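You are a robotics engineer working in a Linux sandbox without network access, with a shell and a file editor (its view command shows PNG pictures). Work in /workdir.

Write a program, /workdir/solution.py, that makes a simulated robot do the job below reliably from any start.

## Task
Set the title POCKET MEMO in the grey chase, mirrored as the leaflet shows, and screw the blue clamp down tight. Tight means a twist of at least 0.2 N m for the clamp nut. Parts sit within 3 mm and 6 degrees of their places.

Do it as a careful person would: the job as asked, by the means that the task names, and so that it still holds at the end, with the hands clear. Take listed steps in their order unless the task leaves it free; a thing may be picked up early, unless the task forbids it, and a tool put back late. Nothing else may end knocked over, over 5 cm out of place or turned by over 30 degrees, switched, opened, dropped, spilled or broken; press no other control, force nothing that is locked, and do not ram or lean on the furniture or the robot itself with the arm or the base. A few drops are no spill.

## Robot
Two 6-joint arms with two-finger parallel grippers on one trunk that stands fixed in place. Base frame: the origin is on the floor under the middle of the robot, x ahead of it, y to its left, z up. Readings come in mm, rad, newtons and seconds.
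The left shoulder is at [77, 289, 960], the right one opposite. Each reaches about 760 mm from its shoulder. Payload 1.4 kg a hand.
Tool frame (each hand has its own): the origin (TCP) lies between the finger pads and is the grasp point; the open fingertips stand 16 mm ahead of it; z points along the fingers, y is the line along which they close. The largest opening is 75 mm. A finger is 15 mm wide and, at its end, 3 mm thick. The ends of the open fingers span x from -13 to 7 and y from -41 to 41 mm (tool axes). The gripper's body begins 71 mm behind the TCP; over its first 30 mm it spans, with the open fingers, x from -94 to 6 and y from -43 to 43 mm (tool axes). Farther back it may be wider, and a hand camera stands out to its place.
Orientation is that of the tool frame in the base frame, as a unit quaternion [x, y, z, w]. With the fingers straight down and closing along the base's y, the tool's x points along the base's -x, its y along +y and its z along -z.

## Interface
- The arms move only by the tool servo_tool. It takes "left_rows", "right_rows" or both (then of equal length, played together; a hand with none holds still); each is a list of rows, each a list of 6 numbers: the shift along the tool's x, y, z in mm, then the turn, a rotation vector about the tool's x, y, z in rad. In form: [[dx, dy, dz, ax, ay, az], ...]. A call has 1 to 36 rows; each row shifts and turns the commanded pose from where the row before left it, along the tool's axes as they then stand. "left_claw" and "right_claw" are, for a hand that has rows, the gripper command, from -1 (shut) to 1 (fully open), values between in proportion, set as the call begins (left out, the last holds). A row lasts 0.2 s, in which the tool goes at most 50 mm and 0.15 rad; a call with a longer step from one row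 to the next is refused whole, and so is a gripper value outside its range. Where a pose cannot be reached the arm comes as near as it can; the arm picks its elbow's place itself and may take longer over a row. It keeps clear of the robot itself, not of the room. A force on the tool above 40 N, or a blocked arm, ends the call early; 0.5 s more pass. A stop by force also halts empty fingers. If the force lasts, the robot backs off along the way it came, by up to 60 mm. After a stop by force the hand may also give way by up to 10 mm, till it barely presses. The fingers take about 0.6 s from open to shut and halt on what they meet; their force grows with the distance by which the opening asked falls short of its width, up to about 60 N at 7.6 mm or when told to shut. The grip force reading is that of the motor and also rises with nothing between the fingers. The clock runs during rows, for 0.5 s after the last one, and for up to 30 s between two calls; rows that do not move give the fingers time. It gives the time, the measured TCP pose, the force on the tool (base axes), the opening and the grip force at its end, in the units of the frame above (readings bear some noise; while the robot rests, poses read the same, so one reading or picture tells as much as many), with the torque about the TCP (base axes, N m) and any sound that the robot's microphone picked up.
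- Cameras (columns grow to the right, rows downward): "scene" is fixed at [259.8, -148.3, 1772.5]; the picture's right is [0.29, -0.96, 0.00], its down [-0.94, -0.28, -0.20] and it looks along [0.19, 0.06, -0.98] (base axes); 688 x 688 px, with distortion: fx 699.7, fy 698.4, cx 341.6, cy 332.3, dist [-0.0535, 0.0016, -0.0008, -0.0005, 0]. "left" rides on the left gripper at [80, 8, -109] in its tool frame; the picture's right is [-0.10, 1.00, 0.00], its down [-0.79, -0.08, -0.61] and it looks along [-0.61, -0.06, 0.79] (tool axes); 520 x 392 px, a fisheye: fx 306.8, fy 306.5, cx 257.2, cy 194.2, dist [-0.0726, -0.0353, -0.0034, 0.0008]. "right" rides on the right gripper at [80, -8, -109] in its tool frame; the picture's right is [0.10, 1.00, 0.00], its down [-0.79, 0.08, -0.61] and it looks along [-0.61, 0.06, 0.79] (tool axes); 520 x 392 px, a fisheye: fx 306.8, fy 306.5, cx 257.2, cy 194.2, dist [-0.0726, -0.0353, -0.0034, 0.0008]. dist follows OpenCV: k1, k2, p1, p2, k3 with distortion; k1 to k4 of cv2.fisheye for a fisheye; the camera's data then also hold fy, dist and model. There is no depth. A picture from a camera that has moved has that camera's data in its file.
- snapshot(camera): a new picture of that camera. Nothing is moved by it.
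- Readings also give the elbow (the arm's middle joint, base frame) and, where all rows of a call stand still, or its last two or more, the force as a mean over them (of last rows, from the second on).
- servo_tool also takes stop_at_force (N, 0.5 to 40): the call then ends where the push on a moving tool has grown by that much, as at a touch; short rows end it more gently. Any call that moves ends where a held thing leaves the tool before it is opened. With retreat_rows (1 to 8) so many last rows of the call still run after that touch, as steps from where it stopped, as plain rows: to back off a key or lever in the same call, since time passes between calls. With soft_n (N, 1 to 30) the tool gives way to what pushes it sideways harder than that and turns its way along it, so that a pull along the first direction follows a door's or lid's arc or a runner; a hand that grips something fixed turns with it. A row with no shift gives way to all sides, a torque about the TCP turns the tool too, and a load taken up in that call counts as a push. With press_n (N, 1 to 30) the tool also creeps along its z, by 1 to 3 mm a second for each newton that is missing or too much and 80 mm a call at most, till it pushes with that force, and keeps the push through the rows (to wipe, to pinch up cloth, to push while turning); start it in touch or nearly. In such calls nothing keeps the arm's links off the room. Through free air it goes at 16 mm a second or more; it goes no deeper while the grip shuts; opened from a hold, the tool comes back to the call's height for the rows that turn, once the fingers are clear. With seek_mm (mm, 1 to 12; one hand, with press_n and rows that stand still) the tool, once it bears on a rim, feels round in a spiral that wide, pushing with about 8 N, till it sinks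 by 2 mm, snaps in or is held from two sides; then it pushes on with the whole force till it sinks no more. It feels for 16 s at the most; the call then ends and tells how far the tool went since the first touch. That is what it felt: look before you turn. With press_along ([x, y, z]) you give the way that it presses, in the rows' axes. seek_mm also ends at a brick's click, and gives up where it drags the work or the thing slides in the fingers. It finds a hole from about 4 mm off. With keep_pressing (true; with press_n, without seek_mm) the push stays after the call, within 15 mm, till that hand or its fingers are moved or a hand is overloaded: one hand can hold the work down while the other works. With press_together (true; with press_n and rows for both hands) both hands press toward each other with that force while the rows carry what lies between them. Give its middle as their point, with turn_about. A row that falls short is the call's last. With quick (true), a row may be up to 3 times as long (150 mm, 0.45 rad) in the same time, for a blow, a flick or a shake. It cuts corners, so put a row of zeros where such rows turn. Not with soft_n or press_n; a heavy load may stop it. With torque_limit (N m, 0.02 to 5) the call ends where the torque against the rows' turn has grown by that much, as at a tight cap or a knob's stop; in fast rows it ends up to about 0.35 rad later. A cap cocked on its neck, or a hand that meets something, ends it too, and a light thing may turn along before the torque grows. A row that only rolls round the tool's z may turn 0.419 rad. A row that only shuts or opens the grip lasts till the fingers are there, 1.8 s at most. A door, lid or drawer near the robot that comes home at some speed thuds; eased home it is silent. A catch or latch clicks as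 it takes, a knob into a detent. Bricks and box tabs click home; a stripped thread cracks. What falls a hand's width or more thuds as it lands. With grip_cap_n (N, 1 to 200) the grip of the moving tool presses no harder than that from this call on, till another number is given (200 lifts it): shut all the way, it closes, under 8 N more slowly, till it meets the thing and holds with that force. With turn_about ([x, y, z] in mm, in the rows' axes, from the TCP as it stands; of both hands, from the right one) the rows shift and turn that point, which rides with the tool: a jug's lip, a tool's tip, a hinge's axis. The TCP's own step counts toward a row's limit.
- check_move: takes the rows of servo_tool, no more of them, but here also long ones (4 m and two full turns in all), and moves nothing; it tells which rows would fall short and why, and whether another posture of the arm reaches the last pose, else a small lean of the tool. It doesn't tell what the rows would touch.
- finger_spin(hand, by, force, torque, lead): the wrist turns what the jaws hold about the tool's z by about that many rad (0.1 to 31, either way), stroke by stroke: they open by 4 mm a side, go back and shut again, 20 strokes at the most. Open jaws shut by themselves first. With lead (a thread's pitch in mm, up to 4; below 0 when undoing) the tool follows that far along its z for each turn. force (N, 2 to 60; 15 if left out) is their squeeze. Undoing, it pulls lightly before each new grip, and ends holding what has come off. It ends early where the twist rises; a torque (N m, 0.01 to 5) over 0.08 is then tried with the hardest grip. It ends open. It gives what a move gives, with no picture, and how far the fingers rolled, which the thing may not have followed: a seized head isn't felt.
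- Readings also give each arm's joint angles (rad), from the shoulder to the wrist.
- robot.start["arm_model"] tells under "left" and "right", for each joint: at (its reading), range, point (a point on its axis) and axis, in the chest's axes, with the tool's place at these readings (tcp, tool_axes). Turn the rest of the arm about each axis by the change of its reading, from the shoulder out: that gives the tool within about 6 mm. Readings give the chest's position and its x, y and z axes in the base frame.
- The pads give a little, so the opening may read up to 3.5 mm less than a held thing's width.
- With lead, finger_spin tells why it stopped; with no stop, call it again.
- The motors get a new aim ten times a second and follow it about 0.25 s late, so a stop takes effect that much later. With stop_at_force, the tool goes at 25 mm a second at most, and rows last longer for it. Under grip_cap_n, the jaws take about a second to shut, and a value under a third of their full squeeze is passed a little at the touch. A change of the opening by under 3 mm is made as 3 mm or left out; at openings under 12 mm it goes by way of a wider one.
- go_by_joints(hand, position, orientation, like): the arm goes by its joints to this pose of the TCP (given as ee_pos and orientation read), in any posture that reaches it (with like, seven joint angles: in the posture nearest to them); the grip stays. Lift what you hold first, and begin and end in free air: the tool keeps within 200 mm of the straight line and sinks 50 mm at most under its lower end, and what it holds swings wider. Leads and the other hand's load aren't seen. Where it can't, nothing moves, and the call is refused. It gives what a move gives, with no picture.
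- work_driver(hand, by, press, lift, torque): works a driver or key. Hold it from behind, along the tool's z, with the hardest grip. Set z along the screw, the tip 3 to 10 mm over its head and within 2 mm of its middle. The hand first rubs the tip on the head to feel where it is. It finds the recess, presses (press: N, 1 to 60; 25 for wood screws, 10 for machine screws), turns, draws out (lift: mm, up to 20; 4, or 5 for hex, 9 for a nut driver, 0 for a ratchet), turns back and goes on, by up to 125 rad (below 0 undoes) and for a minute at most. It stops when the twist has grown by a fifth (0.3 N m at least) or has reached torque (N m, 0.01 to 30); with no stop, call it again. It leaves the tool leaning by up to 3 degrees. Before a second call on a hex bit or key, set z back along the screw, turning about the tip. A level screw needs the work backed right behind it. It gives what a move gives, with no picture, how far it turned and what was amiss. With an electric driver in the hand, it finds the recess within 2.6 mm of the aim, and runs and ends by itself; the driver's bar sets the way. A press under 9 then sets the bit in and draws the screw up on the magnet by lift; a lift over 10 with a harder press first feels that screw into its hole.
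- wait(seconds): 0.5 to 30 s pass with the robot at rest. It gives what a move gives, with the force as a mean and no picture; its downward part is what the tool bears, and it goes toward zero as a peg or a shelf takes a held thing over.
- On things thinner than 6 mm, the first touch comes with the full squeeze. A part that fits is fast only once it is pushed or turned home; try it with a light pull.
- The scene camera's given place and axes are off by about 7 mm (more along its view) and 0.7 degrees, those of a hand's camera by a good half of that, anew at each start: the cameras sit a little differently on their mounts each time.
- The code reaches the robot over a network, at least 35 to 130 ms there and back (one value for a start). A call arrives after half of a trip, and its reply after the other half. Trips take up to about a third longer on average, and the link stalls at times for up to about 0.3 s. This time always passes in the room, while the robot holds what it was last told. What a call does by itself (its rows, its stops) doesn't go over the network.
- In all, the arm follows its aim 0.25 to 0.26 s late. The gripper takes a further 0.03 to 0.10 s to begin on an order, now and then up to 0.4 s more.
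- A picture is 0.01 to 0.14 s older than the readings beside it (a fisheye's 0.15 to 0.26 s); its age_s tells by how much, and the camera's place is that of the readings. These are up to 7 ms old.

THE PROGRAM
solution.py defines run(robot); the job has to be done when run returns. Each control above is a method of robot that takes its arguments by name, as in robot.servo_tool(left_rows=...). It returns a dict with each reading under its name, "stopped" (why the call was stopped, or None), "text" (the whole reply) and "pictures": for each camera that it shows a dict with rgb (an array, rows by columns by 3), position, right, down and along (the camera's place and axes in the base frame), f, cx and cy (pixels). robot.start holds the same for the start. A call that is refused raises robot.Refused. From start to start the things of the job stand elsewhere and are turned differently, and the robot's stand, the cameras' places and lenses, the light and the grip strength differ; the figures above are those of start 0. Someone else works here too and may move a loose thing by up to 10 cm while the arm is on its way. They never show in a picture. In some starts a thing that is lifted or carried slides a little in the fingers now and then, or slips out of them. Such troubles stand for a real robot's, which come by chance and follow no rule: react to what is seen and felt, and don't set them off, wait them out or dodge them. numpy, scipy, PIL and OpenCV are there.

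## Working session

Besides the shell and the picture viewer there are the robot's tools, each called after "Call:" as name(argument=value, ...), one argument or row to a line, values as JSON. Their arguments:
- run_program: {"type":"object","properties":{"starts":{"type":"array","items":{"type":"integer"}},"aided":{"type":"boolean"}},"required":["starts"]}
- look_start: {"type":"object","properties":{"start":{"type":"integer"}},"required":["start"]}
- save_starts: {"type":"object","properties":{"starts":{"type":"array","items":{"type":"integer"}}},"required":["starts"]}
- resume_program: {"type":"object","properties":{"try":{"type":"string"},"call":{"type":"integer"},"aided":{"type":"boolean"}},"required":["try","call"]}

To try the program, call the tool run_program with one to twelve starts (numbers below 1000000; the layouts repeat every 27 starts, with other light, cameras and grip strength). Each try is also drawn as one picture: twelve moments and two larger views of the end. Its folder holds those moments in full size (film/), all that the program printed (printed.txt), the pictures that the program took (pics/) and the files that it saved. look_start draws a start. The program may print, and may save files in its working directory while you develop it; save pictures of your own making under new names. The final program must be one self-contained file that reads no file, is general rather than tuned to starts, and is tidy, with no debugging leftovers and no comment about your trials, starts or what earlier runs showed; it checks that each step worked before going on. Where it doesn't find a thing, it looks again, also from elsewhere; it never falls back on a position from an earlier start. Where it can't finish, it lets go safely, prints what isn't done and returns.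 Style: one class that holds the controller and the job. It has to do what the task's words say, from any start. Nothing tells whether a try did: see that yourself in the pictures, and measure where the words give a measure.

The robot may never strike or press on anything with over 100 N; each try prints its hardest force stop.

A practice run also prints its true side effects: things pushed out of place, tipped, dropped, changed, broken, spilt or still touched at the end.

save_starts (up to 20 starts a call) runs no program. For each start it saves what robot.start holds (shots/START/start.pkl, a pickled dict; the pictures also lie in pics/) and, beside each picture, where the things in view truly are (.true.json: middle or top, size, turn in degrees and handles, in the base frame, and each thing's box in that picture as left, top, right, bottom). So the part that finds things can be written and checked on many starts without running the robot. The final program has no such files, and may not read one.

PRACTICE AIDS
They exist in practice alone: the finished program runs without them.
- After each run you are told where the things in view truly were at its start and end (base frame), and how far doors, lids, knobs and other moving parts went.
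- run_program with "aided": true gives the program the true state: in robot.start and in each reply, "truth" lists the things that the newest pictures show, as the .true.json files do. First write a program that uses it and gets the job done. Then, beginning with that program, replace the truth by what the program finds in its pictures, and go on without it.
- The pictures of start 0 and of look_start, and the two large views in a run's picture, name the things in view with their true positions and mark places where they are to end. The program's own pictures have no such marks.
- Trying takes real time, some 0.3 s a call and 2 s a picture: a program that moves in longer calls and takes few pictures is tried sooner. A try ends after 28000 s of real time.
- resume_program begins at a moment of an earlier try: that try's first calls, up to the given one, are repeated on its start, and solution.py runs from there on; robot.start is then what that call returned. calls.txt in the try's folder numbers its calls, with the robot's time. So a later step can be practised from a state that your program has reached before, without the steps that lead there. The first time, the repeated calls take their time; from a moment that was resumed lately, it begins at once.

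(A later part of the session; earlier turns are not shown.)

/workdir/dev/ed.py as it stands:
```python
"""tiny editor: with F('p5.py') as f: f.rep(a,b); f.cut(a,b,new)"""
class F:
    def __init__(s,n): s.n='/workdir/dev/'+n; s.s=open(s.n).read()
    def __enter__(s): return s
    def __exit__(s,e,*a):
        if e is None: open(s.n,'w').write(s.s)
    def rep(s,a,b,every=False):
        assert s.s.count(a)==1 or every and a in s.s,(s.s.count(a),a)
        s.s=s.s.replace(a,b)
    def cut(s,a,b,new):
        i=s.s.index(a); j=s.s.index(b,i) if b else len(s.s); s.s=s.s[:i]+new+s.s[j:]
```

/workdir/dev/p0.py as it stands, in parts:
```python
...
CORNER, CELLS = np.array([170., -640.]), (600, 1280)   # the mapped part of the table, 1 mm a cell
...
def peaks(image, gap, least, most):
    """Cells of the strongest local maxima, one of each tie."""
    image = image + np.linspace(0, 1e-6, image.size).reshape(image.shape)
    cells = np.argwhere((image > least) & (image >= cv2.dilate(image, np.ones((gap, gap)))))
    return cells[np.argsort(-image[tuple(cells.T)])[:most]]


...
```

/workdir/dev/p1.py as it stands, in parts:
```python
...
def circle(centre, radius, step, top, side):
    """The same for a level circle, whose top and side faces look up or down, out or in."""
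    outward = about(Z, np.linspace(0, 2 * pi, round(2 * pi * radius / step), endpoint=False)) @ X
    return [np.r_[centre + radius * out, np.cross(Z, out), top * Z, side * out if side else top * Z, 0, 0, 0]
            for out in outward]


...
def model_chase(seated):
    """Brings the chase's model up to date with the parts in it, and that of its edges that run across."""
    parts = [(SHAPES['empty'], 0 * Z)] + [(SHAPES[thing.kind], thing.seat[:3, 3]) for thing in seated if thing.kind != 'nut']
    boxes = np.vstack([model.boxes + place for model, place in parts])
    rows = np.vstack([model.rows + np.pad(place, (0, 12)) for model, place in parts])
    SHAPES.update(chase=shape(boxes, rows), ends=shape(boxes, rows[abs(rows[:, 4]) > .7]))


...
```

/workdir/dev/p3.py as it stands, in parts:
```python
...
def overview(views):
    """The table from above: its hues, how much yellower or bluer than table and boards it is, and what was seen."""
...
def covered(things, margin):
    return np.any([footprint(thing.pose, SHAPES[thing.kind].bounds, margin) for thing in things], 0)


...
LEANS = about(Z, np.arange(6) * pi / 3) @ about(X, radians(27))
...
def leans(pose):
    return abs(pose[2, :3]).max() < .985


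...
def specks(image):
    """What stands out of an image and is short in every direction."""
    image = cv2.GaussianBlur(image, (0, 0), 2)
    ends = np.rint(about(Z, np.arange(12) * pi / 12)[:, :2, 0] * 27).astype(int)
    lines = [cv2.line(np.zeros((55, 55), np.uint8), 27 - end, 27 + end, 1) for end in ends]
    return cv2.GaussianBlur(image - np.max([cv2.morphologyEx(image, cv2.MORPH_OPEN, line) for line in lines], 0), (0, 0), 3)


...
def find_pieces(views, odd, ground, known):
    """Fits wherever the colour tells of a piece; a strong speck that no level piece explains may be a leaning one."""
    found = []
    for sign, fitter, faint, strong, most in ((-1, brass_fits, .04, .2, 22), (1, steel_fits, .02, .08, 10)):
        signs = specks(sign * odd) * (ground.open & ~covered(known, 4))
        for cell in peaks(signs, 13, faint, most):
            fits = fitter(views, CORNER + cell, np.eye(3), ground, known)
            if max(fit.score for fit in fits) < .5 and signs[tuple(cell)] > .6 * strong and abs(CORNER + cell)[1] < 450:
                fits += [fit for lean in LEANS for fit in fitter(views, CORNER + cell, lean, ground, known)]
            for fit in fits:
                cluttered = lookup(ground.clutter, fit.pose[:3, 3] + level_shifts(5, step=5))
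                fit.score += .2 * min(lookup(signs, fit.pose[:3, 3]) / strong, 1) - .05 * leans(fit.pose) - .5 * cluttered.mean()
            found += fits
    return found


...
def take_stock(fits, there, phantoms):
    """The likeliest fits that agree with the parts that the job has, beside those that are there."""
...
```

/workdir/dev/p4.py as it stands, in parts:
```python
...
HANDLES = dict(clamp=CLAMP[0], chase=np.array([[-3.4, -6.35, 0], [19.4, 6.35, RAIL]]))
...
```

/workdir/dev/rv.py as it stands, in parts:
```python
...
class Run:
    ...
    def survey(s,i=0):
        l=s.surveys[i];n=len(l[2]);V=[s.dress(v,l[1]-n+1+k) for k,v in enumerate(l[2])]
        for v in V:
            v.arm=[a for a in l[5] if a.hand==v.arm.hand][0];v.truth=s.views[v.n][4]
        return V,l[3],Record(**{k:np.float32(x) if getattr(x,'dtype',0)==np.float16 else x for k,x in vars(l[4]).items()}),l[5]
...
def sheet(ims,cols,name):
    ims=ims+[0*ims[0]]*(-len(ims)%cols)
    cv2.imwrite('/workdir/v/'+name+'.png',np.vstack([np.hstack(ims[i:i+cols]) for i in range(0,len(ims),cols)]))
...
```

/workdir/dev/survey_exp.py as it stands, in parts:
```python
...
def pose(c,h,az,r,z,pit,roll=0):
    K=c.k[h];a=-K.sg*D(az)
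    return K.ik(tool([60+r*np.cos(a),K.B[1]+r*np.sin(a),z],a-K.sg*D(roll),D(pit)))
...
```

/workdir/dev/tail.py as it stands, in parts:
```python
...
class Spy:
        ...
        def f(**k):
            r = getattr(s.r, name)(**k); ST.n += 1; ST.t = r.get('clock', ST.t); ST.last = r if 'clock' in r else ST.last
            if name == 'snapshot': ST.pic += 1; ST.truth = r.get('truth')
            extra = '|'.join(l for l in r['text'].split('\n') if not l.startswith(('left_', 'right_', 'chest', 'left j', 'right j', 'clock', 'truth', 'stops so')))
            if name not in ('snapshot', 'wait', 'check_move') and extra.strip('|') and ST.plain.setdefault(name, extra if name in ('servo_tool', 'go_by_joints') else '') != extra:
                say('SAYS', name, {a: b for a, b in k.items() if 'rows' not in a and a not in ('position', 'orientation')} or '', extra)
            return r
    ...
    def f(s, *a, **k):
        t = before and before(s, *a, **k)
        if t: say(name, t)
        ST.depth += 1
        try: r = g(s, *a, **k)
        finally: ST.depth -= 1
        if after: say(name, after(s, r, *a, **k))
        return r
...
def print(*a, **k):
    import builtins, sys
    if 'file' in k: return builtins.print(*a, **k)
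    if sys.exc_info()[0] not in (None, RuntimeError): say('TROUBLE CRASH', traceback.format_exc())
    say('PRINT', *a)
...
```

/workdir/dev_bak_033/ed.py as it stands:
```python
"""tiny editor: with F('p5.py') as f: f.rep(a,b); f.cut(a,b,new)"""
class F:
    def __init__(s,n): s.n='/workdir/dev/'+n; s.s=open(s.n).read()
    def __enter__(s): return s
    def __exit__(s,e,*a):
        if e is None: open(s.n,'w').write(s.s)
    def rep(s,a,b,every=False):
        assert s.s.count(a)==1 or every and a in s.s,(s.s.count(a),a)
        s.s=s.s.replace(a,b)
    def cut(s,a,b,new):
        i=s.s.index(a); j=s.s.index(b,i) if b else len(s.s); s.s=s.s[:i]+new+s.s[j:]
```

```bash
cd /workdir/dev; cat t8.py; echo ------; cat t7.py; echo -----; cat rv.py; echo -----; cat tail.py; echo ----; cat tsurvey.py; grep -n "def peaks" -A12 p?.py
```

```text
"""t8.py RUN SURVEY x y : what the survey saw about a place"""
from rv import *
R=Run(sys.argv[1]);ims=[]
p=np.array([float(sys.argv[3]),float(sys.argv[4]),748])
for i in map(int,sys.argv[2].split(',')):
    V,things,g,arms=R.survey(i);model_chase([t for t in things if t.seat is not None]);hues,odd,seen=overview(V)
    for v in V: v.ground=g
    s=specks(-odd);c=np.int32(p[:2]-CORNER)
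    print(i,'speck %.3f'%s[c[0]-5:c[0]+6,c[1]-5:c[1]+6].max(),'open',lookup(g.open,p),'clutter',lookup(g.clutter,p),'height',lookup(g.height,p),'rank',[k for k,q in enumerate(peaks(s*(g.open&~covered(things[:1],4)),13,.04,60)) if norm(q-c)<10])
    print('  ',[(f.kind,round(float(f.score),2),f.pose[:3,3].round().tolist()) for f in brass_fits(V,p,np.eye(3),g,things[:1])])
    S=in_sight(V,p,5);ims+=[crop(v,[],3,70,centre=p,label='%d'%v.n) for v in S]+[np.zeros((210,210,3),np.uint8)]*(5-len(S))
    ims.append(cv2.resize(cv2.cvtColor(np.uint8(np.clip(np.pad(g.height,70)[c[0]:c[0]+140,c[1]:c[1]+140]*5,0,255))[::-1,::-1],cv2.COLOR_GRAY2BGR),(210,210)))
sheet(ims,6,'r')
------
"""t7.py RUN : per survey, true parts that are missed and found parts that are not true"""
from rv import *
for name in sys.argv[1:]:
    R=Run(name)
    for i,l in enumerate(R.surveys):
        truth={}
        for n in range(l[1]-23,l[1]+1):
            for t in R.views[n][4] or []:
                if 'centre' in t and t['name'].split()[0] in('letter','clamp','line') or t['name']=='type spacer': truth[(t['name'],round(t['centre'][0]/4),round(t['centre'][1]/4))]=t
        things=l[3][1:];T=list(truth.values())
        miss={'%s%s t%d'%(t['name'].replace('letter ','').replace(' block',''),np.int32(t['centre']).tolist(),t['tilt']) for t in T if all(norm(np.array(t['centre'][:2])-x.pose[:2,3])>7 for x in things)}
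        ph=['%s%s%s'%(x.kind,np.int32(x.pose[:3,3]).tolist(),'L' if leans(x.pose) else '') for x in things if all(norm(np.array(t['centre'][:2])-x.pose[:2,3])>7 for t in T)]
        if miss or ph: print(name,i,'p%d'%l[1],'MISS',sorted(miss),'PHANTOM',ph)
-----
"""offline access to a dev run: R=Run('011_start108'); R.view(n) ; python rv.py run n n n [-z zoom] [-f]"""
import sys,glob,pickle,os,re
for _p in ('p0','p1','p2','p3','p4','p5'):
    exec(compile(open(f'/workdir/dev/{_p}.py').read(),_p,'exec'))
from vis import big,dots
model_chase([])
np.set_printoptions(precision=2,suppress=True,linewidth=200)
class Run:
    def __init__(s,name):
        s.dir=glob.glob('/workdir/runs/'+name+'*')[-1] if not name.startswith('/') else name
        s.log=pickle.load(open(s.dir+'/log.pkl','rb'))
        s.files=sorted([f for f in glob.glob(s.dir+'/pics/*.png') if not os.path.basename(f).startswith('000_')],key=lambda f:int(os.path.basename(f).split('_')[0]))
        s.views={l[1]:l for l in s.log if l[0]=='view'}
        s.fits={}
        for l in s.log:
            if l[0]=='fit': s.fits.setdefault(l[1],[]).append(l[2])
        s.surveys=[l for l in s.log if l[0]=='survey']
    def dress(s,v,n):
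        v.rgb=np.ascontiguousarray(cv2.imread(s.files[n-1])[:,:,::-1]);v.tone=toned(v.rgb);v.field=None;v.n=n;v.ground=None
        v.free=np.ones(v.rgb.shape[:2],np.float32);v.tool=v.pose@inv(v.arm.mount);v.free=free_pixels(v,v.tool,v.arm.opening,3);return v
    def view(s,n):
        v=s.dress(Record(**vars(s.views[n][2])),n);v.things=s.views[n][3];v.truth=s.views[n][4]
        S=[l for l in s.surveys if l[1]<n]
        if S: v.ground=Record(**{k:np.float32(x) if getattr(x,'dtype',0)==np.float16 else x for k,x in vars(S[-1][4]).items()})
        return v
    def survey(s,i=0):
        l=s.surveys[i];n=len(l[2]);V=[s.dress(v,l[1]-n+1+k) for k,v in enumerate(l[2])]
        for v in V:
            v.arm=[a for a in l[5] if a.hand==v.arm.hand][0];v.truth=s.views[v.n][4]
        return V,l[3],Record(**{k:np.float32(x) if getattr(x,'dtype',0)==np.float16 else x for k,x in vars(l[4]).items()}),l[5]
def crop(v,fits,k=3,size=130,centre=None,show=True,label=''):
    im=big(v.rgb,k)
    for f,col in zip(fits,[(0,0,255),(0,255,0),(255,0,0),(255,255,0)]*4):
        if show: dots(im,edges_in_view(v,f.kind,f.pose)[1],k,col)
    if size:
        c=project(v,(fits[0].pose[:3,3] if centre is None else centre)[None])[0] if fits or centre is not None else np.array([260,170])
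        x,y=np.clip(c-size/2,0,(520-size,392-size)).astype(int)*k
        im=im[y:y+size*k,x:x+size*k].copy()
    cv2.putText(im,label,(3,14),0,.5,(255,255,255),1,cv2.LINE_AA);return im
def sheet(ims,cols,name):
    ims=ims+[0*ims[0]]*(-len(ims)%cols)
    cv2.imwrite('/workdir/v/'+name+'.png',np.vstack([np.hstack(ims[i:i+cols]) for i in range(0,len(ims),cols)]))
if __name__=='__main__':
    import argparse
    a=argparse.ArgumentParser();a.add_argument('run');a.add_argument('n',nargs='+',type=int);a.add_argument('-k',type=int,default=3);a.add_argument('-s',type=int,default=110);a.add_argument('-c',type=int,default=4);a.add_argument('-p',action='store_true');a=a.parse_args()
    R=Run(a.run);ims=[]
    for n in a.n:
        v=R.view(n);F=sorted(R.fits.get(n,[]),key=lambda f:f.kind=='chase');ims.append(crop(v,F,a.k,a.s,show=not a.p,label='%d %s'%(n,' '.join('%s %.2f'%(f.kind,f.score) for f in F))))
    sheet(ims,min(a.c,len(ims)),'r')
-----


# ---- development logging
import pickle, time, traceback, functools
np.set_printoptions(precision=1, suppress=True, linewidth=200)
LOG, OUT, ST = [], open('dev.txt', 'w'), Record(plain={'servo_tool': '', 'go_by_joints': ''}, t=0, n=0, pic=0, depth=0, truth=None, t0=time.time(), me=None)
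def say(*a): print('%5.0f p%03d ' % (ST.t, ST.pic) + ' ' * ST.depth + ' '.join(map(str, a)), file=OUT, flush=True)
def pp(T): return '(%.1f %.1f %.1f y%.1f t%.1f)' % (*T[:3, 3], np.degrees(heading(T[:3, 0])), np.degrees(np.arccos(np.clip(abs(T[2, 2]), 0, 1))))
def dd(d): return '[%.1f %.1f %.1f|%.1f %.1f %.1f]' % (*d[:3], *np.degrees(d[3:]))
def true_of(pose):
    c = [t for t in ST.truth or [] if 'centre' in t and norm(np.array(t['centre'][:2]) - pose[:2, 3]) < 12 and 'board' not in t['name']]
    return ' T:%s %s y%d t%d' % (c[0]['name'][:8], (np.array(c[0]['centre']) - pose[:3, 3]).round(1), c[0]['yaw'], c[0]['tilt']) if c else ''
def slim(x):
    if isinstance(x, Record): return Record(**{k: slim(v) for k, v in vars(x).items() if k not in ('marks', 'grip', 'rgb', 'tone', 'field', 'free', 'change', 'ground')})
    if isinstance(x, list): return [slim(v) for v in x]
    return x.copy() if isinstance(x, np.ndarray) else x
class Spy:
    def __init__(s, r):
        s.r = r; s.start = dict(r.start); s.Refused = r.Refused
        if len(s.start.get('pictures') or ()) < 2:
            s.start = dict(r.wait(seconds=.5)); s.start['pictures'] = {h: r.snapshot(camera=h)['pictures'][h] for h in SIDE}; ST.pic = 2
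    def __getattr__(s, name):
        def f(**k):
            r = getattr(s.r, name)(**k); ST.n += 1; ST.t = r.get('clock', ST.t); ST.last = r if 'clock' in r else ST.last
            if name == 'snapshot': ST.pic += 1; ST.truth = r.get('truth')
            extra = '|'.join(l for l in r['text'].split('\n') if not l.startswith(('left_', 'right_', 'chest', 'left j', 'right j', 'clock', 'truth', 'stops so')))
            if name not in ('snapshot', 'wait', 'check_move') and extra.strip('|') and ST.plain.setdefault(name, extra if name in ('servo_tool', 'go_by_joints') else '') != extra:
                say('SAYS', name, {a: b for a, b in k.items() if 'rows' not in a and a not in ('position', 'orientation')} or '', extra)
            return r
        return f
def wrap(name, before=None, after=None):
    g = getattr(Typesetter, name, None)
    if g is None: return
    def f(s, *a, **k):
        t = before and before(s, *a, **k)
        if t: say(name, t)
        ST.depth += 1
        try: r = g(s, *a, **k)
        finally: ST.depth -= 1
        if after: say(name, after(s, r, *a, **k))
        return r
    setattr(Typesetter, name, f)
def snapped(s, v, arm): LOG.append(('view', ST.pic, slim(v), slim(s.things), ST.truth)); return v
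_snap = Typesetter.snap
Typesetter.snap = lambda s, arm: snapped(s, _snap(s, arm), arm)
_search = search
def search(*a, **k): ST.fit = _search(*a, **k); return ST.fit
_require = require
def require(c, t):
    if not c: say('TROUBLE', t, 'lastfit %.2f/%d' % (ST.fit.score, ST.fit.count) if hasattr(ST, 'fit') else ''); LOG.append(('trouble', ST.pic, t))
    _require(c, t)
def found(s, r, views, near):
    LOG.append(('survey', ST.pic, slim(views), slim(s.things), Record(**{k: slim(v) if k == 'chase' else np.float16(v) if v.dtype == float else v for k, v in vars(s.ground).items()}), slim(s.arms)))
    return ' '.join('%s%s' % (t.kind, pp(t.pose).split(' t')[0] + ('L)' if abs(t.pose[2, 2]) < .9 else ')')) for t in s.things if t.seat is None) + ' call %d' % ST.n
wrap('find_all', after=found)
wrap('track', after=lambda s, r, v, t, *a, **k: LOG.append(('fit', ST.pic, slim(r))) or '%s %.2f/%d %s%s' % (t.kind, r.score, r.count, pp(r.pose), true_of(r.pose)))
wrap('check_grip', after=lambda s, r, v: LOG.append(('fit', ST.pic, slim(r))) or '%.2f/%d w%.1f at %s pitch %.1f%s' % (r.score, r.count, v.arm.opening, v.arm.carried[:3, 3], np.degrees(np.arctan2(v.arm.carried[0, 2], -v.arm.carried[2, 2])), true_of(r.pose)))
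wrap('glide', before=lambda s, arm, *g, **k: setattr(ST, 'q0', arm.q), after=lambda s, r, arm, *goals, **k: LOG.append(('glide', ST.pic, arm.hand, ST.q0, arm.q, arm.command, k.get('free', True), arm.load, solve(arm, goals[-1]))) or 'miss %s%s' % (dd(between(s.tool(arm), goals[-1])), ' load %.1f' % arm.load if arm.load else ''))
wrap('twist', after=lambda s, r, arm, roll, tips, pace: '%.2f tq %.2f trail %.0f w %.1f' % (roll, r, (arm.command - arm.q)[5] * 1e3, arm.opening))
wrap('take', before=lambda s, g, t: '%s %s %s tool %s open %d cost %.1f call %d' % (t.kind, g.arm.hand, pp(t.pose), pp(g.tool), g.opening, getattr(g, 'cost', 0), ST.n))
wrap('put', before=lambda s, arm, tool: pp(tool))
wrap('move_chase', before=lambda s, w: 'lift %d to %s' % (w.lift, pp(w.tools[-1])))
wrap('fill', before=lambda s, k, seat: '%s ======== call %d' % (k, ST.n))
wrap('confirm', after=lambda s, r, t, seat: '%s OFF %s' % (t.kind, dd(between(seat, t.seat))))
wrap('identify', after=lambda s, r, t: t.kind)
wrap('steer', after=lambda s, r, arm, *p, **k: 'to %s lack %s' % (np.array(p[-1]), r))
wrap('sight', after=lambda s, r, arm: dd(between(np.eye(4), r)))
wrap('screw_down', before=lambda s, seat: '======== call %d' % ST.n)
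_nick = nick_depth
def nick_depth(v, pose, side): r = _nick(v, pose, side); say('nick side %d depth %.3f detail %.2f' % (side, r, facing(v, pose, (0, side * 8.5, -6), side * Y))); return r
def run(robot):
    me = ST.me = Typesetter(Spy(robot))
    try: DEV(me)
    except Exception: say(traceback.format_exc())
    finally:
        say('END real %.0f s cpu %.0f calls %d' % (time.time() - ST.t0, time.process_time(), ST.n), [(a.leads * 1e3).round() for a in me.arms])
        pickle.dump(LOG, open('log.pkl', 'wb'))
ATTEMPTS = 9
def print(*a, **k):
    import builtins, sys
    if 'file' in k: return builtins.print(*a, **k)
    if sys.exc_info()[0] not in (None, RuntimeError): say('TROUBLE CRASH', traceback.format_exc())
    say('PRINT', *a)
def DEV(me): me.work()
----
"""re-runs the finders on logged first surveys: tsurvey.py run..."""
from rv import *
import time
def kind_of(u):
    w=u['name'].split();return w[1].upper() if w[0]=='letter' else w[1]
for name in sys.argv[1:]:
    t0=time.time()
    d=glob.glob('/workdir/runs/'+name)[-1]
    if os.path.exists(d+'/ov.pkl') and int(name[:3])<16: V,_,tr,_=pickle.load(open(d+'/ov.pkl','rb'))
    else:
        V=Run(d).survey(0)[0];tr=list({(u['name'],tuple(u['centre'])):u for v in V for u in v.truth if 'centre' in u and u['name'].split()[0] in('letter','type','line','clamp') and 'board' not in u['name']}.values())
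    for v in V: v.ground=None
    model_chase([]);s=Typesetter.__new__(Typesetter);s.things,s.chase,s.phantoms=[],None,[];s.find_all(V,[]);out=''
    for t in s.things:
        c=[u for u in tr if norm(np.array(u['centre'][:2])-t.pose[:2,3])<10]
        if not c: out+=' ?%s%s'%(t.kind,t.pose[:2,3].round());continue
        u=c[0];tr=[x for x in tr if x not in c];up=np.degrees(np.arccos(t.pose[2,2]));dy=wrapped(np.degrees(heading(t.pose[:3,0]))-u['yaw'],180 if t.kind in('O','spacer') else 360)
        if t.kind!=kind_of(u) or abs(up-u['tilt'])>10 or (u['tilt']<5 and t.kind!='nut' and abs(dy)>6): out+=' [%s t%d->%s t%d]'%(kind_of(u),u['tilt'],t.kind,up)
    print(name,'%.0fs'%(time.time()-t0),len(s.things),out,'MISS',[kind_of(u) for u in tr],flush=True)
p0.py:291:def peaks(image, gap, least, most):
p0.py-292-    """Cells of the strongest local maxima, one of each tie."""
p0.py-293-    image = image + np.linspace(0, 1e-6, image.size).reshape(image.shape)
p0.py-294-    cells = np.argwhere((image > least) & (image >= cv2.dilate(image, np.ones((gap, gap)))))
p0.py-295-    return cells[np.argsort(-image[tuple(cells.T)])[:most]]
p0.py-296-
p0.py-297-
p0.py-298-def read_letters(view, height):
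p0.py-299-    """The glyphs that face up at about this height, each as its letter, its pose from the camera and a score."""
p0.py-300-    picture, detail = from_above(view, height)
p0.py-301-    red = np.float32(picture[..., 0])
p0.py-302-    strokes = cv2.morphologyEx(cv2.GaussianBlur(red, (0, 0), .6), cv2.MORPH_TOPHAT, np.ones((5, 5)))
p0.py-303-    gaps = cv2.morphologyEx(cv2.GaussianBlur(red, (0, 0), .6), cv2.MORPH_BLACKHAT, np.ones((9, 9)))
```

```bash
cd /workdir/dev; python3 t7.py 037_start242; cat > t9.py <<'E'
"""t9.py RUN SURVEYS x y : speck map about a place"""
from rv import *
R=Run(sys.argv[1]);ims=[]
p=np.array([float(sys.argv[3]),float(sys.argv[4]),748])
for i in map(int,sys.argv[2].split(',')):
    V,things,g,arms=R.survey(i);model_chase([t for t in things if t.seat is not None]);hues,odd,seen=overview(V)
    s=specks(-odd);c=np.int32(p[:2]-CORNER)
    P=peaks(s*(g.open&~covered(things[:1],4)),13,.04,60)
    print(i,len(P),[(k,(q-c).tolist(),round(float(s[tuple(q)]),2)) for k,q in enumerate(P) if norm(q-c)<30])
    for im in (-odd*300+100,s*600,specks(odd)*600):
        im=cv2.resize(cv2.cvtColor(np.uint8(np.clip(np.pad(im,50)[c[0]:c[0]+100,c[1]:c[1]+100],0,255))[::-1,::-1].copy(),cv2.COLOR_GRAY2BGR),(250,250));cv2.circle(im,(125,125),2,(0,0,255),-1);ims.append(im)
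sheet(ims,6,'r')
E
```

```text
037_start242 1 p58 MISS ['t[605, 188, 746] t90'] PHANTOM []
037_start242 2 p134 MISS ['t[605, 188, 746] t90'] PHANTOM []
037_start242 3 p161 MISS ['t[605, 188, 746] t90'] PHANTOM []
037_start242 5 p260 MISS ['e[626, 144, 746] t90'] PHANTOM ['block[277, 592, 749]']
037_start242 6 p288 MISS ['e[626, 144, 746] t90'] PHANTOM []
037_start242 7 p315 MISS ['e[626, 144, 746] t90'] PHANTOM []
```

```bash
cd /workdir/dev; python3 t9.py 037_start242 0,1,2,3 605 188; cp ../v/r.png ../v/r1.png; python3 t9.py 037_start242 4,5,6,7 626 144; python3 -c "
import cv2,numpy as np
cv2.imwrite('/workdir/v/r.png',np.vstack([cv2.imread('/workdir/v/r1.png'),cv2.imread('/workdir/v/r.png')]))"
```

```text
0 19 [(9, [2, -2], 0.24)]
1 17 [(7, [-15, 5], 0.28)]
2 13 [(4, [-15, 4], 0.25)]
3 12 [(5, [-15, 6], 0.28)]
4 13 [(0, [-20, -2], 0.38)]
5 9 [(3, [-16, 0], 0.27)]
6 11 [(3, [-15, 0], 0.27)]
7 10 [(3, [-19, 0], 0.3)]
```

View /workdir/v/r.png

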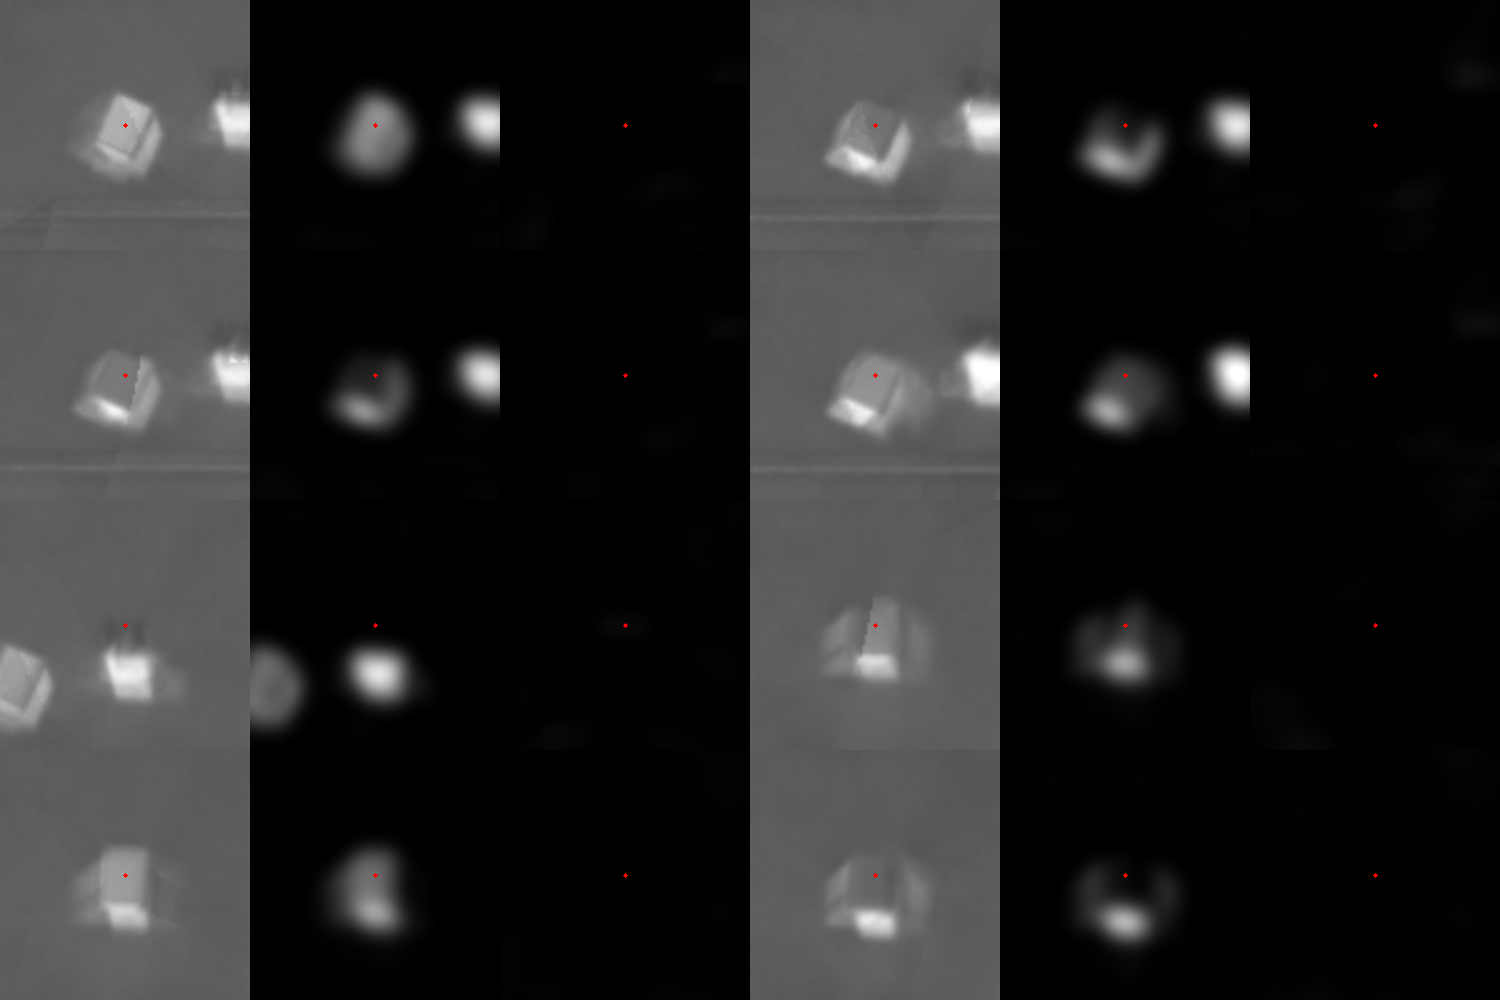

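```bash
cd /workdir/dev; python3 - <<'E'
from ed import F
with F('p3.py') as f:
    f.rep('''    """Fits wherever the colour tells of a piece; a strong speck that no level piece explains may be a leaning one."""''',
          '''    """Fits wherever the colour tells of a piece; a strong speck may also be the near end of one in glare, or a leaning one."""''')
    f.rep('''            fits = fitter(views, CORNER + cell, np.eye(3), ground, known)
            if max(fit.score for fit in fits) < .5 and signs[tuple(cell)] > .6 * strong and abs(CORNER + cell)[1] < 450:
                fits += [fit for lean in LEANS for fit in fitter(views, CORNER + cell, lean, ground, known)]
''','''            place = CORNER + cell
            fits, marked = fitter(views, place, np.eye(3), ground, known), signs[tuple(cell)] > .6 * strong and abs(place[1]) < 450
            if marked and max(fit.score for fit in fits) < .6:
                fits += fitter(views, place + (14, 0), np.eye(3), ground, known)
            if marked and max(fit.score for fit in fits) < .5:
                fits += [fit for lean in LEANS for fit in fitter(views, place, lean, ground, known)]
''')
E
cat > t10.py <<'E'
"""t10.py RUN SURVEYS : re-run the piece finder on later surveys"""
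from rv import *
import time
R=Run(sys.argv[1])
for i in map(int,sys.argv[2].split(',')) if len(sys.argv)>2 else range(len(R.surveys)):
    t0=time.time();l=R.surveys[i]
    V,things,g,arms=R.survey(i);seated=[t for t in things if t.seat is not None];model_chase(seated);hues,odd,seen=overview(V)
    for v in V: v.ground=g
    there=[t for t in things if t.seat is not None or t.kind in HANDLES]
    out=take_stock(find_pieces(V,odd,g,there),there,[])[1:]
    truth={}
    for n in range(l[1]-23,l[1]+1):
        for t in R.views[n][4] or []:
            if 'centre' in t and t['name'].split()[0] in('letter','clamp','line') or t['name']=='type spacer': truth[(t['name'],round(t['centre'][0]/4),round(t['centre'][1]/4))]=t
    T=list(truth.values())
    miss={'%s%s t%d'%(t['name'].replace('letter ','').replace(' block',''),np.int32(t['centre']).tolist(),t['tilt']) for t in T if all(norm(np.array(t['centre'][:2])-x.pose[:2,3])>7 for x in out)}
    ph=['%s%s%s'%(x.kind,np.int32(x.pose[:3,3]).tolist(),'L' if leans(x.pose) else '') for x in out if all(norm(np.array(t['centre'][:2])-x.pose[:2,3])>7 for t in T)]
    print(sys.argv[1],i,'%.0fs'%(time.time()-t0),'MISS',sorted(miss),'PHANTOM',ph,flush=True)
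E
python3 t10.py 037_start242 1,2,3 & python3 t10.py 037_start242 5,6,7; wait
```

```text
037_start242 1 28s MISS [] PHANTOM []
037_start242 5 29s MISS [] PHANTOM []
037_start242 2 22s MISS [] PHANTOM []
037_start242 6 22s MISS [] PHANTOM []
037_start242 3 22s MISS [] PHANTOM []
037_start242 7 29s MISS ['e[626, 144, 746] t90'] PHANTOM []
```

```bash
cd /workdir/dev; python3 t8.py 037_start242 7 626 144; python3 t8.py 037_start242 7 621 144; python3 t8.py 037_start242 7 607 144;  (python3 tsurvey.py 031_start1* 2>&1 | head -0); ls ../runs | grep -E "^03[123]" | tr '\n' ' '
```

```text
7 speck 0.039 open True clutter 0 height 0.0 rank []
   [('block', 0.32, [619.0, 143.0, 749.0]), ('block', 0.32, [620.0, 145.0, 746.0]), ('block', 0.42, [622.0, 143.0, 746.0]), ('nut', 0.22, [622.0, 143.0, 747.0]), ('nut', 0.19, [619.0, 143.0, 752.0]), ('nut', 0.25, [626.0, 144.0, 746.0])]
7 speck 0.073 open True clutter 0 height 0.0 rank []
   [('block', 0.33, [620.0, 143.0, 749.0]), ('block', 0.32, [620.0, 145.0, 746.0]), ('block', 0.41, [622.0, 144.0, 746.0]), ('nut', 0.22, [622.0, 143.0, 746.0]), ('nut', 0.19, [619.0, 143.0, 752.0]), ('nut', 0.25, [626.0, 144.0, 746.0])]
7 speck 0.302 open True clutter 0 height 0.0 rank [3]
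   [('block', 0.24, [612.0, 143.0, 750.0]), ('block', 0.24, [615.0, 143.0, 748.0]), ('block', 0.24, [614.0, 143.0, 746.0]), ('nut', 0.17, [613.0, 142.0, 746.0]), ('nut', 0.21, [608.0, 146.0, 752.0]), ('nut', 0.18, [617.0, 142.0, 747.0])]
031_start10 031_start12 031_start17 031_start22 031_start24 031_start25 031_start26 031_start4 031_start5 031_start7 032_start1 032_start13 032_start14 032_start16 032_start18 032_start2 032_start20 032_start21 032_start22 032_start4 032_start8 032_start9 033_start164 033_start168 033_start170 033_start171 033_start173 033_start182 033_start183 033_start185 
```

```bash
cd /workdir/dev; cat p0.py
```

```text
"""Sets the title POCKET MEMO in the chase and screws the clamp down.

Lengths are in mm, angles in rad, poses are 4 x 4 matrices in the base frame.
"""
from contextlib import suppress
from itertools import product
from types import SimpleNamespace as Record

import cv2
import numpy as np
from numpy import pi, radians
from numpy.linalg import inv, norm
from scipy import ndimage
from scipy.spatial.transform import Rotation

# ---------------------------------------------------------------- geometry

X, Y, Z = np.eye(3)


def rot(vector):
    """Rotation matrices of one or many rotation vectors."""
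    vector = np.asarray(vector, float)
    return Rotation.from_rotvec(vector.reshape(-1, 3)).as_matrix().reshape(vector.shape + (3,))


def about(axis, angle):
    return rot(np.multiply.outer(angle, axis))


def frame(R=np.eye(3), p=(0, 0, 0)):
    p = np.asarray(p, float)
    T = np.zeros(np.broadcast_shapes(R.shape[:-2], p.shape[:-1]) + (4, 4))
    T[..., :3, :3], T[..., :3, 3], T[..., 3, 3] = R, p, 1
    return T


def carry(T, points):
    """Points of a frame, given in its parent; many frames give many sets of points."""
    return np.asarray(points) @ np.swapaxes(T[..., :3, :3], -1, -2) + (T[..., None, :3, 3] if T.ndim > 2 else T[:3, 3])


def nudged(T, step):
    """The pose shifted, and turned about its own origin, along the parent's axes."""
    step = np.asarray(step, float)
    return frame(rot(step[..., 3:]) @ T[..., :3, :3], T[..., :3, 3] + step[..., :3])


def between(A, B):
    """The step that nudges A to B."""
    R = B[..., :3, :3] @ np.swapaxes(A[..., :3, :3], -1, -2)
    turn = Rotation.from_matrix(R.reshape(-1, 3, 3)).as_rotvec().reshape(R.shape[:-1])
    return np.concatenate([B[..., :3, 3] - A[..., :3, 3], turn], -1)


def shifted(T, shift):
    return frame(T[..., :3, :3], T[..., :3, 3] + shift)


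def heading(vector):
    return np.arctan2(vector[..., 1], vector[..., 0])


def wrapped(angle, period=2 * pi):
    return (angle + period / 2) % period - period / 2


def grid(*axes):
    return np.stack(np.meshgrid(*axes, indexing='ij'), -1).astype(float)


def span(half, step):
    return np.arange(-round(half / step), round(half / step) + 1) * step


# ---------------------------------------------------------------- the arms

SIDE = {'left': 1, 'right': -1}
SHOULDER = {hand: np.array([60., 300 * side, 960]) for hand, side in SIDE.items()}
UPPER_ARM, FOREARM, ELBOW_BEND, WRIST, TCP = 264, 252.24, .2401, 74, np.array([44, 0, 166.25])
DOWN = np.diag([-1., 1, -1])
LOWEST = np.array([-2.5, -1.53, .27, -1.53, -1.53, -2.055])
HIGHEST = np.array([2.5, 2.05, 3.05, 1.53, 1.53, 2.055])
STIFFNESS = np.array([80, 80, 80, 10, 10, 10]) * 1e3    # N mm / rad
FRICTION = np.array([6, 22, 16, 10, 8, 10]) * 1e-3      # how far a joint trails its command
LAG = np.array([0, 0, 0, .45, .45, .45])                # rows by which the wrist follows later than the arm
PLAY = np.array([2.2, 0, 0, 0, 1.8, 2.8]) * 1e-3        # lost at each change of direction, unseen by the readings
SLACK = np.array([1.6, 1.5, 1.2, 2.7, 1.7, 2.2]) * 1e-3  # what remains unknown of a joint in any one posture
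FINGER = np.array([[5.5, 2.5, 16], [-8, 2.5, 16], [6.5, 7, -13], [-28, 7, -13], [6.5, 23, -51], [-62, 23, -51],
                   [6.5, 23, -70], [-94, 23, -70]])     # outer corners of a finger's cross sections
HULL = np.vstack([FINGER + 37.5 * Y, (FINGER + 37.5 * Y) * (1, -1, 1), [103, 0, -124], [80, 0, -107]])    # camera last
PLATE, POST = np.array([96, -98]), 95    # from a shoulder: front and top of the plate under it, and its own radius


def wrist_place(q):
    """The wrist from the shoulder, for the joints: swing, shoulder, elbow, wrist pitch, wrist yaw, roll."""
    angles = np.cumsum(q[..., 1:4], -1) - (0, ELBOW_BEND, 0)
    out, up = 20 + np.sin(angles) @ (UPPER_ARM, FOREARM, WRIST), np.cos(angles) @ (UPPER_ARM, FOREARM, WRIST)
    return np.stack([out * np.cos(q[..., 0]), out * np.sin(q[..., 0]), up], -1)


def forward(hand, q):
    R = about(Z, q[..., 0]) @ about(Y, q[..., 1:4].sum(-1) - pi) @ about(X, q[..., 4]) @ about(Z, q[..., 5]) @ DOWN
    return frame(R, SHOULDER[hand] + wrist_place(q) + R @ TCP)


def inverse(hand, T):
    """Joints for a tool pose; out of reach the elbow comes out beyond its limit."""
    R = T[..., :3, :3]
    wrist = T[..., :3, 3] - R @ TCP - SHOULDER[hand]
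    swing = heading(wrist)
    M = about(Z, -swing) @ R @ DOWN
    tilt = pi + np.arctan2(M[..., 0, 2], M[..., 2, 2])
    out = norm(wrist[..., :2], axis=-1) - 20 - WRIST * np.sin(tilt)
    up = wrist[..., 2] - WRIST * np.cos(tilt)
    cosine = (out ** 2 + up ** 2 - UPPER_ARM ** 2 - FOREARM ** 2) / (2 * UPPER_ARM * FOREARM)
    bend = np.arccos(np.clip(cosine, -1, 1))
    shoulder = np.arctan2(out, up) - np.arctan2(FOREARM * np.sin(bend), UPPER_ARM + FOREARM * np.cos(bend))
    elbow = bend + ELBOW_BEND - np.maximum(cosine - 1, 0)
    return np.stack([swing, shoulder, elbow, tilt - shoulder - elbow, -np.arcsin(np.clip(M[..., 1, 2], -1, 1)),
                     np.arctan2(M[..., 1, 0], M[..., 1, 1])], -1)


def clearance(q):
    """How far the hand stays from the robot's body."""
    points = carry(forward('left', q), HULL) - SHOULDER['left']
    beyond = points[..., ::2] - PLATE
    plate = norm(np.maximum(beyond, 0), axis=-1) + np.minimum(beyond.max(-1), 0)
    return np.minimum(plate.min(-1) - 10, norm(points[..., -1, :2], axis=-1) - POST)


def leeway(q):
    """How far the joints stay from their limits, the elbow from straight and the hand from the body."""
    bend = q[..., 2] - ELBOW_BEND
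    return np.minimum.reduce([np.minimum(q - LOWEST, HIGHEST - q)[..., [0, 1, 3, 4, 5]].min(-1),
                              .3 * bend * np.maximum(bend, .4) - .1 * (bend < 0), (clearance(q) - 18) / 150])


def drag(q):
    """How the joints' friction grows with the weight that they bear."""
    return np.array([1, norm(wrist_place(q)[:2]) / 400, 1, 1 + abs(np.sin(q[1:4].sum())), 1, 1])


def jacobian(hand, q):
    q = q[..., None, :]
    return np.swapaxes(between(forward(hand, q), forward(hand, q + 1e-4 * np.eye(6))), -1, -2) / 1e-4


def tool_axes(yaw, pitch=0.):
    """Fingers down, the camera behind them as seen along yaw; pitch swings the fingertips ahead."""
    return about(Z, yaw) @ about(Y, -np.asarray(pitch)) @ DOWN


# ---------------------------------------------------------------- the parts

TABLE, BOARD = 740., 8.
DEPTH, TYPE_HEIGHT, RELIEF, STROKE, CAP = 17., 23., 1.9, 2.6, 6.5
NICK = -6.    # the height of the groove in the side that a letter's foot points to, from its middle
WIDTH = dict(P=12, O=14, C=13, K=13, E=12, T=12, M=16, R=12, F=11, spacer=9)


def arc(x, y, radius, start, end):
    return [(x + radius * np.cos(a), y + radius * np.sin(a)) for a in radians(np.linspace(start, end, 17))]


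GLYPHS = dict(  # half width and strokes of the mirrored faces
    P=(5.3, [[(4, -7), (4, 7)], [(4, 5.2)] + arc(-1.05, 2.25, 2.95, 90, 270) + [(4, -.7)]]),
    O=(6.5, [arc(0, 0, 5.2, 0, 360)]),
    C=(5.6, [arc(-.9, 0, 5.2, -125, 125)]),
    K=(6.2, [[(4.8, -7), (4.8, 7)], [(3.8, -1.3), (-5, 7)], [(.5, 1), (-5.6, -7)]]),
    E=(5.15, [[(3.85, -7), (3.85, 7)], [(4, 5.2), (-6, 5.2)], [(4, 0), (-2.9, 0)], [(4, -5.2), (-6, -5.2)]]),
    T=(5.5, [[(0, -7), (0, 5)], [(-6, 5.2), (6, 5.2)]]),
    M=(7.3, [[(-6, -7), (-6, 7)], [(6, -7), (6, 7)], [(-5.6, 7), (0, -3.2), (5.6, 7)]]),
    R=(5.5, [[(4.2, -7), (4.2, 7)], [(4, 5.2)] + arc(-1.25, 2.25, 2.95, 90, 270) + [(4, -.7)],
             [(-.6, -1), (-4.6, -7)]]),
    F=(4.85, [[(3.55, -7), (3.55, 7)], [(4, 5.2), (-6, 5.2)], [(4, -.2), (-2.7, -.2)]]))


def glyph_image(letter, scale=10):
    """The glyph on a 24 mm square, indexed by x and y."""
    half, strokes = GLYPHS[letter]
    image = np.zeros((24 * scale + 1,) * 2, np.uint8)
    for stroke in strokes:
        corners = np.round((np.array(stroke)[:, ::-1] + 12) * scale).astype(np.int32)
        cv2.polylines(image, [corners], False, 1, round(STROKE * scale) - 1)
    return image * (abs(grid(*[span(12, 1 / scale)] * 2)) <= (half, CAP)).all(-1).astype(np.float32)


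def glyph_bank(yaws):
    """Sample points, and for each letter and yaw the weights and the normalised pattern there."""
    points = grid(span(10, 1), span(10, 1), [0]).reshape(-1, 3)
    points = points[norm(points, axis=1) < 10.1]
    local = (points @ about(Z, yaws))[..., :2]
    weights, patterns = [], []
    for letter in GLYPHS:
        image = cv2.GaussianBlur(glyph_image(letter), (0, 0), 7)
        pattern = ndimage.map_coordinates(image, np.moveaxis((local + 12) * 10, -1, 0), order=1)
        weight = np.clip((np.array([WIDTH[letter], DEPTH]) / 2 + .3 - abs(local)).min(-1), .04, 1)
        weight /= weight.sum(1, keepdims=True)
        pattern -= (weight * pattern).sum(1, keepdims=True)
        weights.append(weight)
        patterns.append(weight * pattern / np.sqrt((weight * pattern ** 2).sum(1, keepdims=True)))
    return Record(points=points, yaws=yaws, weights=np.float32(weights), patterns=np.float32(patterns))


BANK = glyph_bank(radians(np.arange(0, 360, 7.5)))


def glyph_match(samples):
    """Correlation and contrast of sampled brightness with every letter at every yaw."""
    weights, patterns = (a.reshape(-1, a.shape[-1]).T for a in (BANK.weights, BANK.patterns))
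    samples = samples - samples.mean(-1, keepdims=True)
    spread = np.sqrt(np.maximum(samples ** 2 @ weights - (samples @ weights) ** 2, 0) + 4)
    shape = samples.shape[:-1] + BANK.weights.shape[:2]
    return (samples @ patterns / spread).reshape(shape), spread.reshape(shape)


# ---------------------------------------------------------------- pictures

CORNER, CELLS = np.array([170., -640.]), (600, 1280)   # the mapped part of the table, 1 mm a cell


def lens(view, angle):
    k, square = view.dist, angle * angle
    return angle * (1 + square * (k[0] + square * (k[1] + square * (k[2] + square * k[3]))))


def project(view, points, T=None):
    """Pixels of points given in the base frame, or in the frame T."""
    points = carry(inv(view.pose) if T is None else inv(view.pose) @ T, points)
    radius = np.hypot(points[..., 0], points[..., 1]) + 1e-9
    scale = lens(view, np.minimum(np.arctan2(radius, points[..., 2]), 1.25)) / radius
    return points[..., :2] * scale[..., None] * view.focal + view.centre


def sample(image, pixels, border=cv2.BORDER_REPLICATE):
    places = np.float32(pixels).reshape(-1, pixels.shape[-2], 2)
    return cv2.remap(image, places, None, cv2.INTER_LINEAR, borderMode=border).reshape(pixels.shape[:-1] + image.shape[2:])


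def clear(view, pixels):
    """Whether these pixels show the room, not the fingers or the picture's rim."""
    return sample(view.free, pixels, cv2.BORDER_CONSTANT) > .5


def in_the_open(view, points, margin):
    """Whether the boards and the clutter leave these points in sight, by this margin."""
    if view.ground is None:
        return True
    rays = view.pose[:3, 3] - points
    ways = points + rays / norm(rays, axis=1, keepdims=True) * np.geomspace(1.5, 35, 9)[:, None, None]
    return (ways[..., 2] - margin > TABLE + np.minimum(lookup(view.ground.height, ways), 20)).all(0)


def free_pixels(view, tool, opening, margin):
    """Mask of what the hand leaves open; tool is the tool's pose in the base frame."""
    rows, columns = view.rgb.shape[:2]
    hidden = np.zeros((rows, columns), np.uint8)
    for side in (1, -1):
        for i in (0, 2, 4):
            outer = FINGER[i:i + 4]
            corners = (np.vstack([outer, outer * (1, 0, 1)]) + Y * opening / 2) * (1, side, 1)
            cv2.fillConvexPoly(hidden, cv2.convexHull(np.int32(project(view, corners, tool).round())), 1)
    hidden[int(view.centre[1] + .26 * view.focal[1]):] = 1
    hidden = cv2.dilate(hidden, cv2.getStructuringElement(cv2.MORPH_ELLIPSE, (2 * margin + 1,) * 2))
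    inside = norm((grid(range(rows), range(columns))[..., ::-1] - view.centre) / view.focal, axis=-1) < .86
    return np.float32(np.pad((inside & (hidden == 0))[2:-2, 2:-2], 2))


def silhouette(view, pose, box):
    outer = np.int32(project(view, corners(box), pose).round())
    return cv2.fillConvexPoly(np.zeros(view.free.shape, np.uint8), cv2.convexHull(outer), 1)


def hide(view, thing):
    """Leaves a part out of all further fits in the view."""
    for box in SHAPES[thing.kind].boxes:
        view.free *= 1 - silhouette(view, thing.pose, box + [[-1.5], [1.5]])
    view.field = None


def from_above(view, height):
    """The picture laid flat on a level plane, and how many pixels fall on a mm there."""
    points = grid(*[CORNER[i] + np.arange(1.5, CELLS[i], 4) for i in (0, 1)], [height])[:, :, 0]
    ray = view.pose[:3, 3] - points
    detail = view.focal[0] * ray[..., 2] / (ray ** 2).sum(-1)
    pixels, detail = (cv2.resize(np.float32(a), CELLS[::-1]) for a in (project(view, points), detail))
    return sample(view.rgb, pixels), detail * clear(view, pixels)


def peaks(image, gap, least, most):
    """Cells of the strongest local maxima, one of each tie."""
    image = image + np.linspace(0, 1e-6, image.size).reshape(image.shape)
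    cells = np.argwhere((image > least) & (image >= cv2.dilate(image, np.ones((gap, gap)))))
    return cells[np.argsort(-image[tuple(cells.T)])[:most]]


def read_letters(view, height):
    """The glyphs that face up at about this height, each as its letter, its pose from the camera and a score."""
    picture, detail = from_above(view, height)
    red = np.float32(picture[..., 0])
    strokes = cv2.morphologyEx(cv2.GaussianBlur(red, (0, 0), .6), cv2.MORPH_TOPHAT, np.ones((5, 5)))
    gaps = cv2.morphologyEx(cv2.GaussianBlur(red, (0, 0), .6), cv2.MORPH_BLACKHAT, np.ones((9, 9)))
    usable = cv2.erode(detail, np.ones((13, 13))) > .5
    busy = np.sqrt(cv2.GaussianBlur(strokes, (0, 0), 4) * cv2.GaussianBlur(gaps, (0, 0), 4)) * usable
    found = []
    offsets = grid(span(4, 1), span(4, 1)).reshape(-1, 2)
    for cell in peaks(busy, 11, 5, 40):
        scores, _ = glyph_match(sample(red, (cell + offsets[:, None] + BANK.points[:, :2])[..., ::-1]))
        if scores.max() < .55:
            continue
        cells = cell + offsets[scores.max((1, 2)).argmax()] + offsets / 4
        scores, spread = glyph_match(sample(red, (cells[:, None] + BANK.points[:, :2])[..., ::-1]))
        best = place, letter, yaw = np.unravel_index(scores.argmax(), scores.shape)
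        if scores[best] > .7 and spread[best] > 8:
            pose = frame(about(Z, BANK.yaws[yaw]), [*(CORNER + cells[place]), height])
            found.append(Record(kind=list(GLYPHS)[letter], local=inv(view.pose) @ pose, score=scores[best], view=view))
    return found
```

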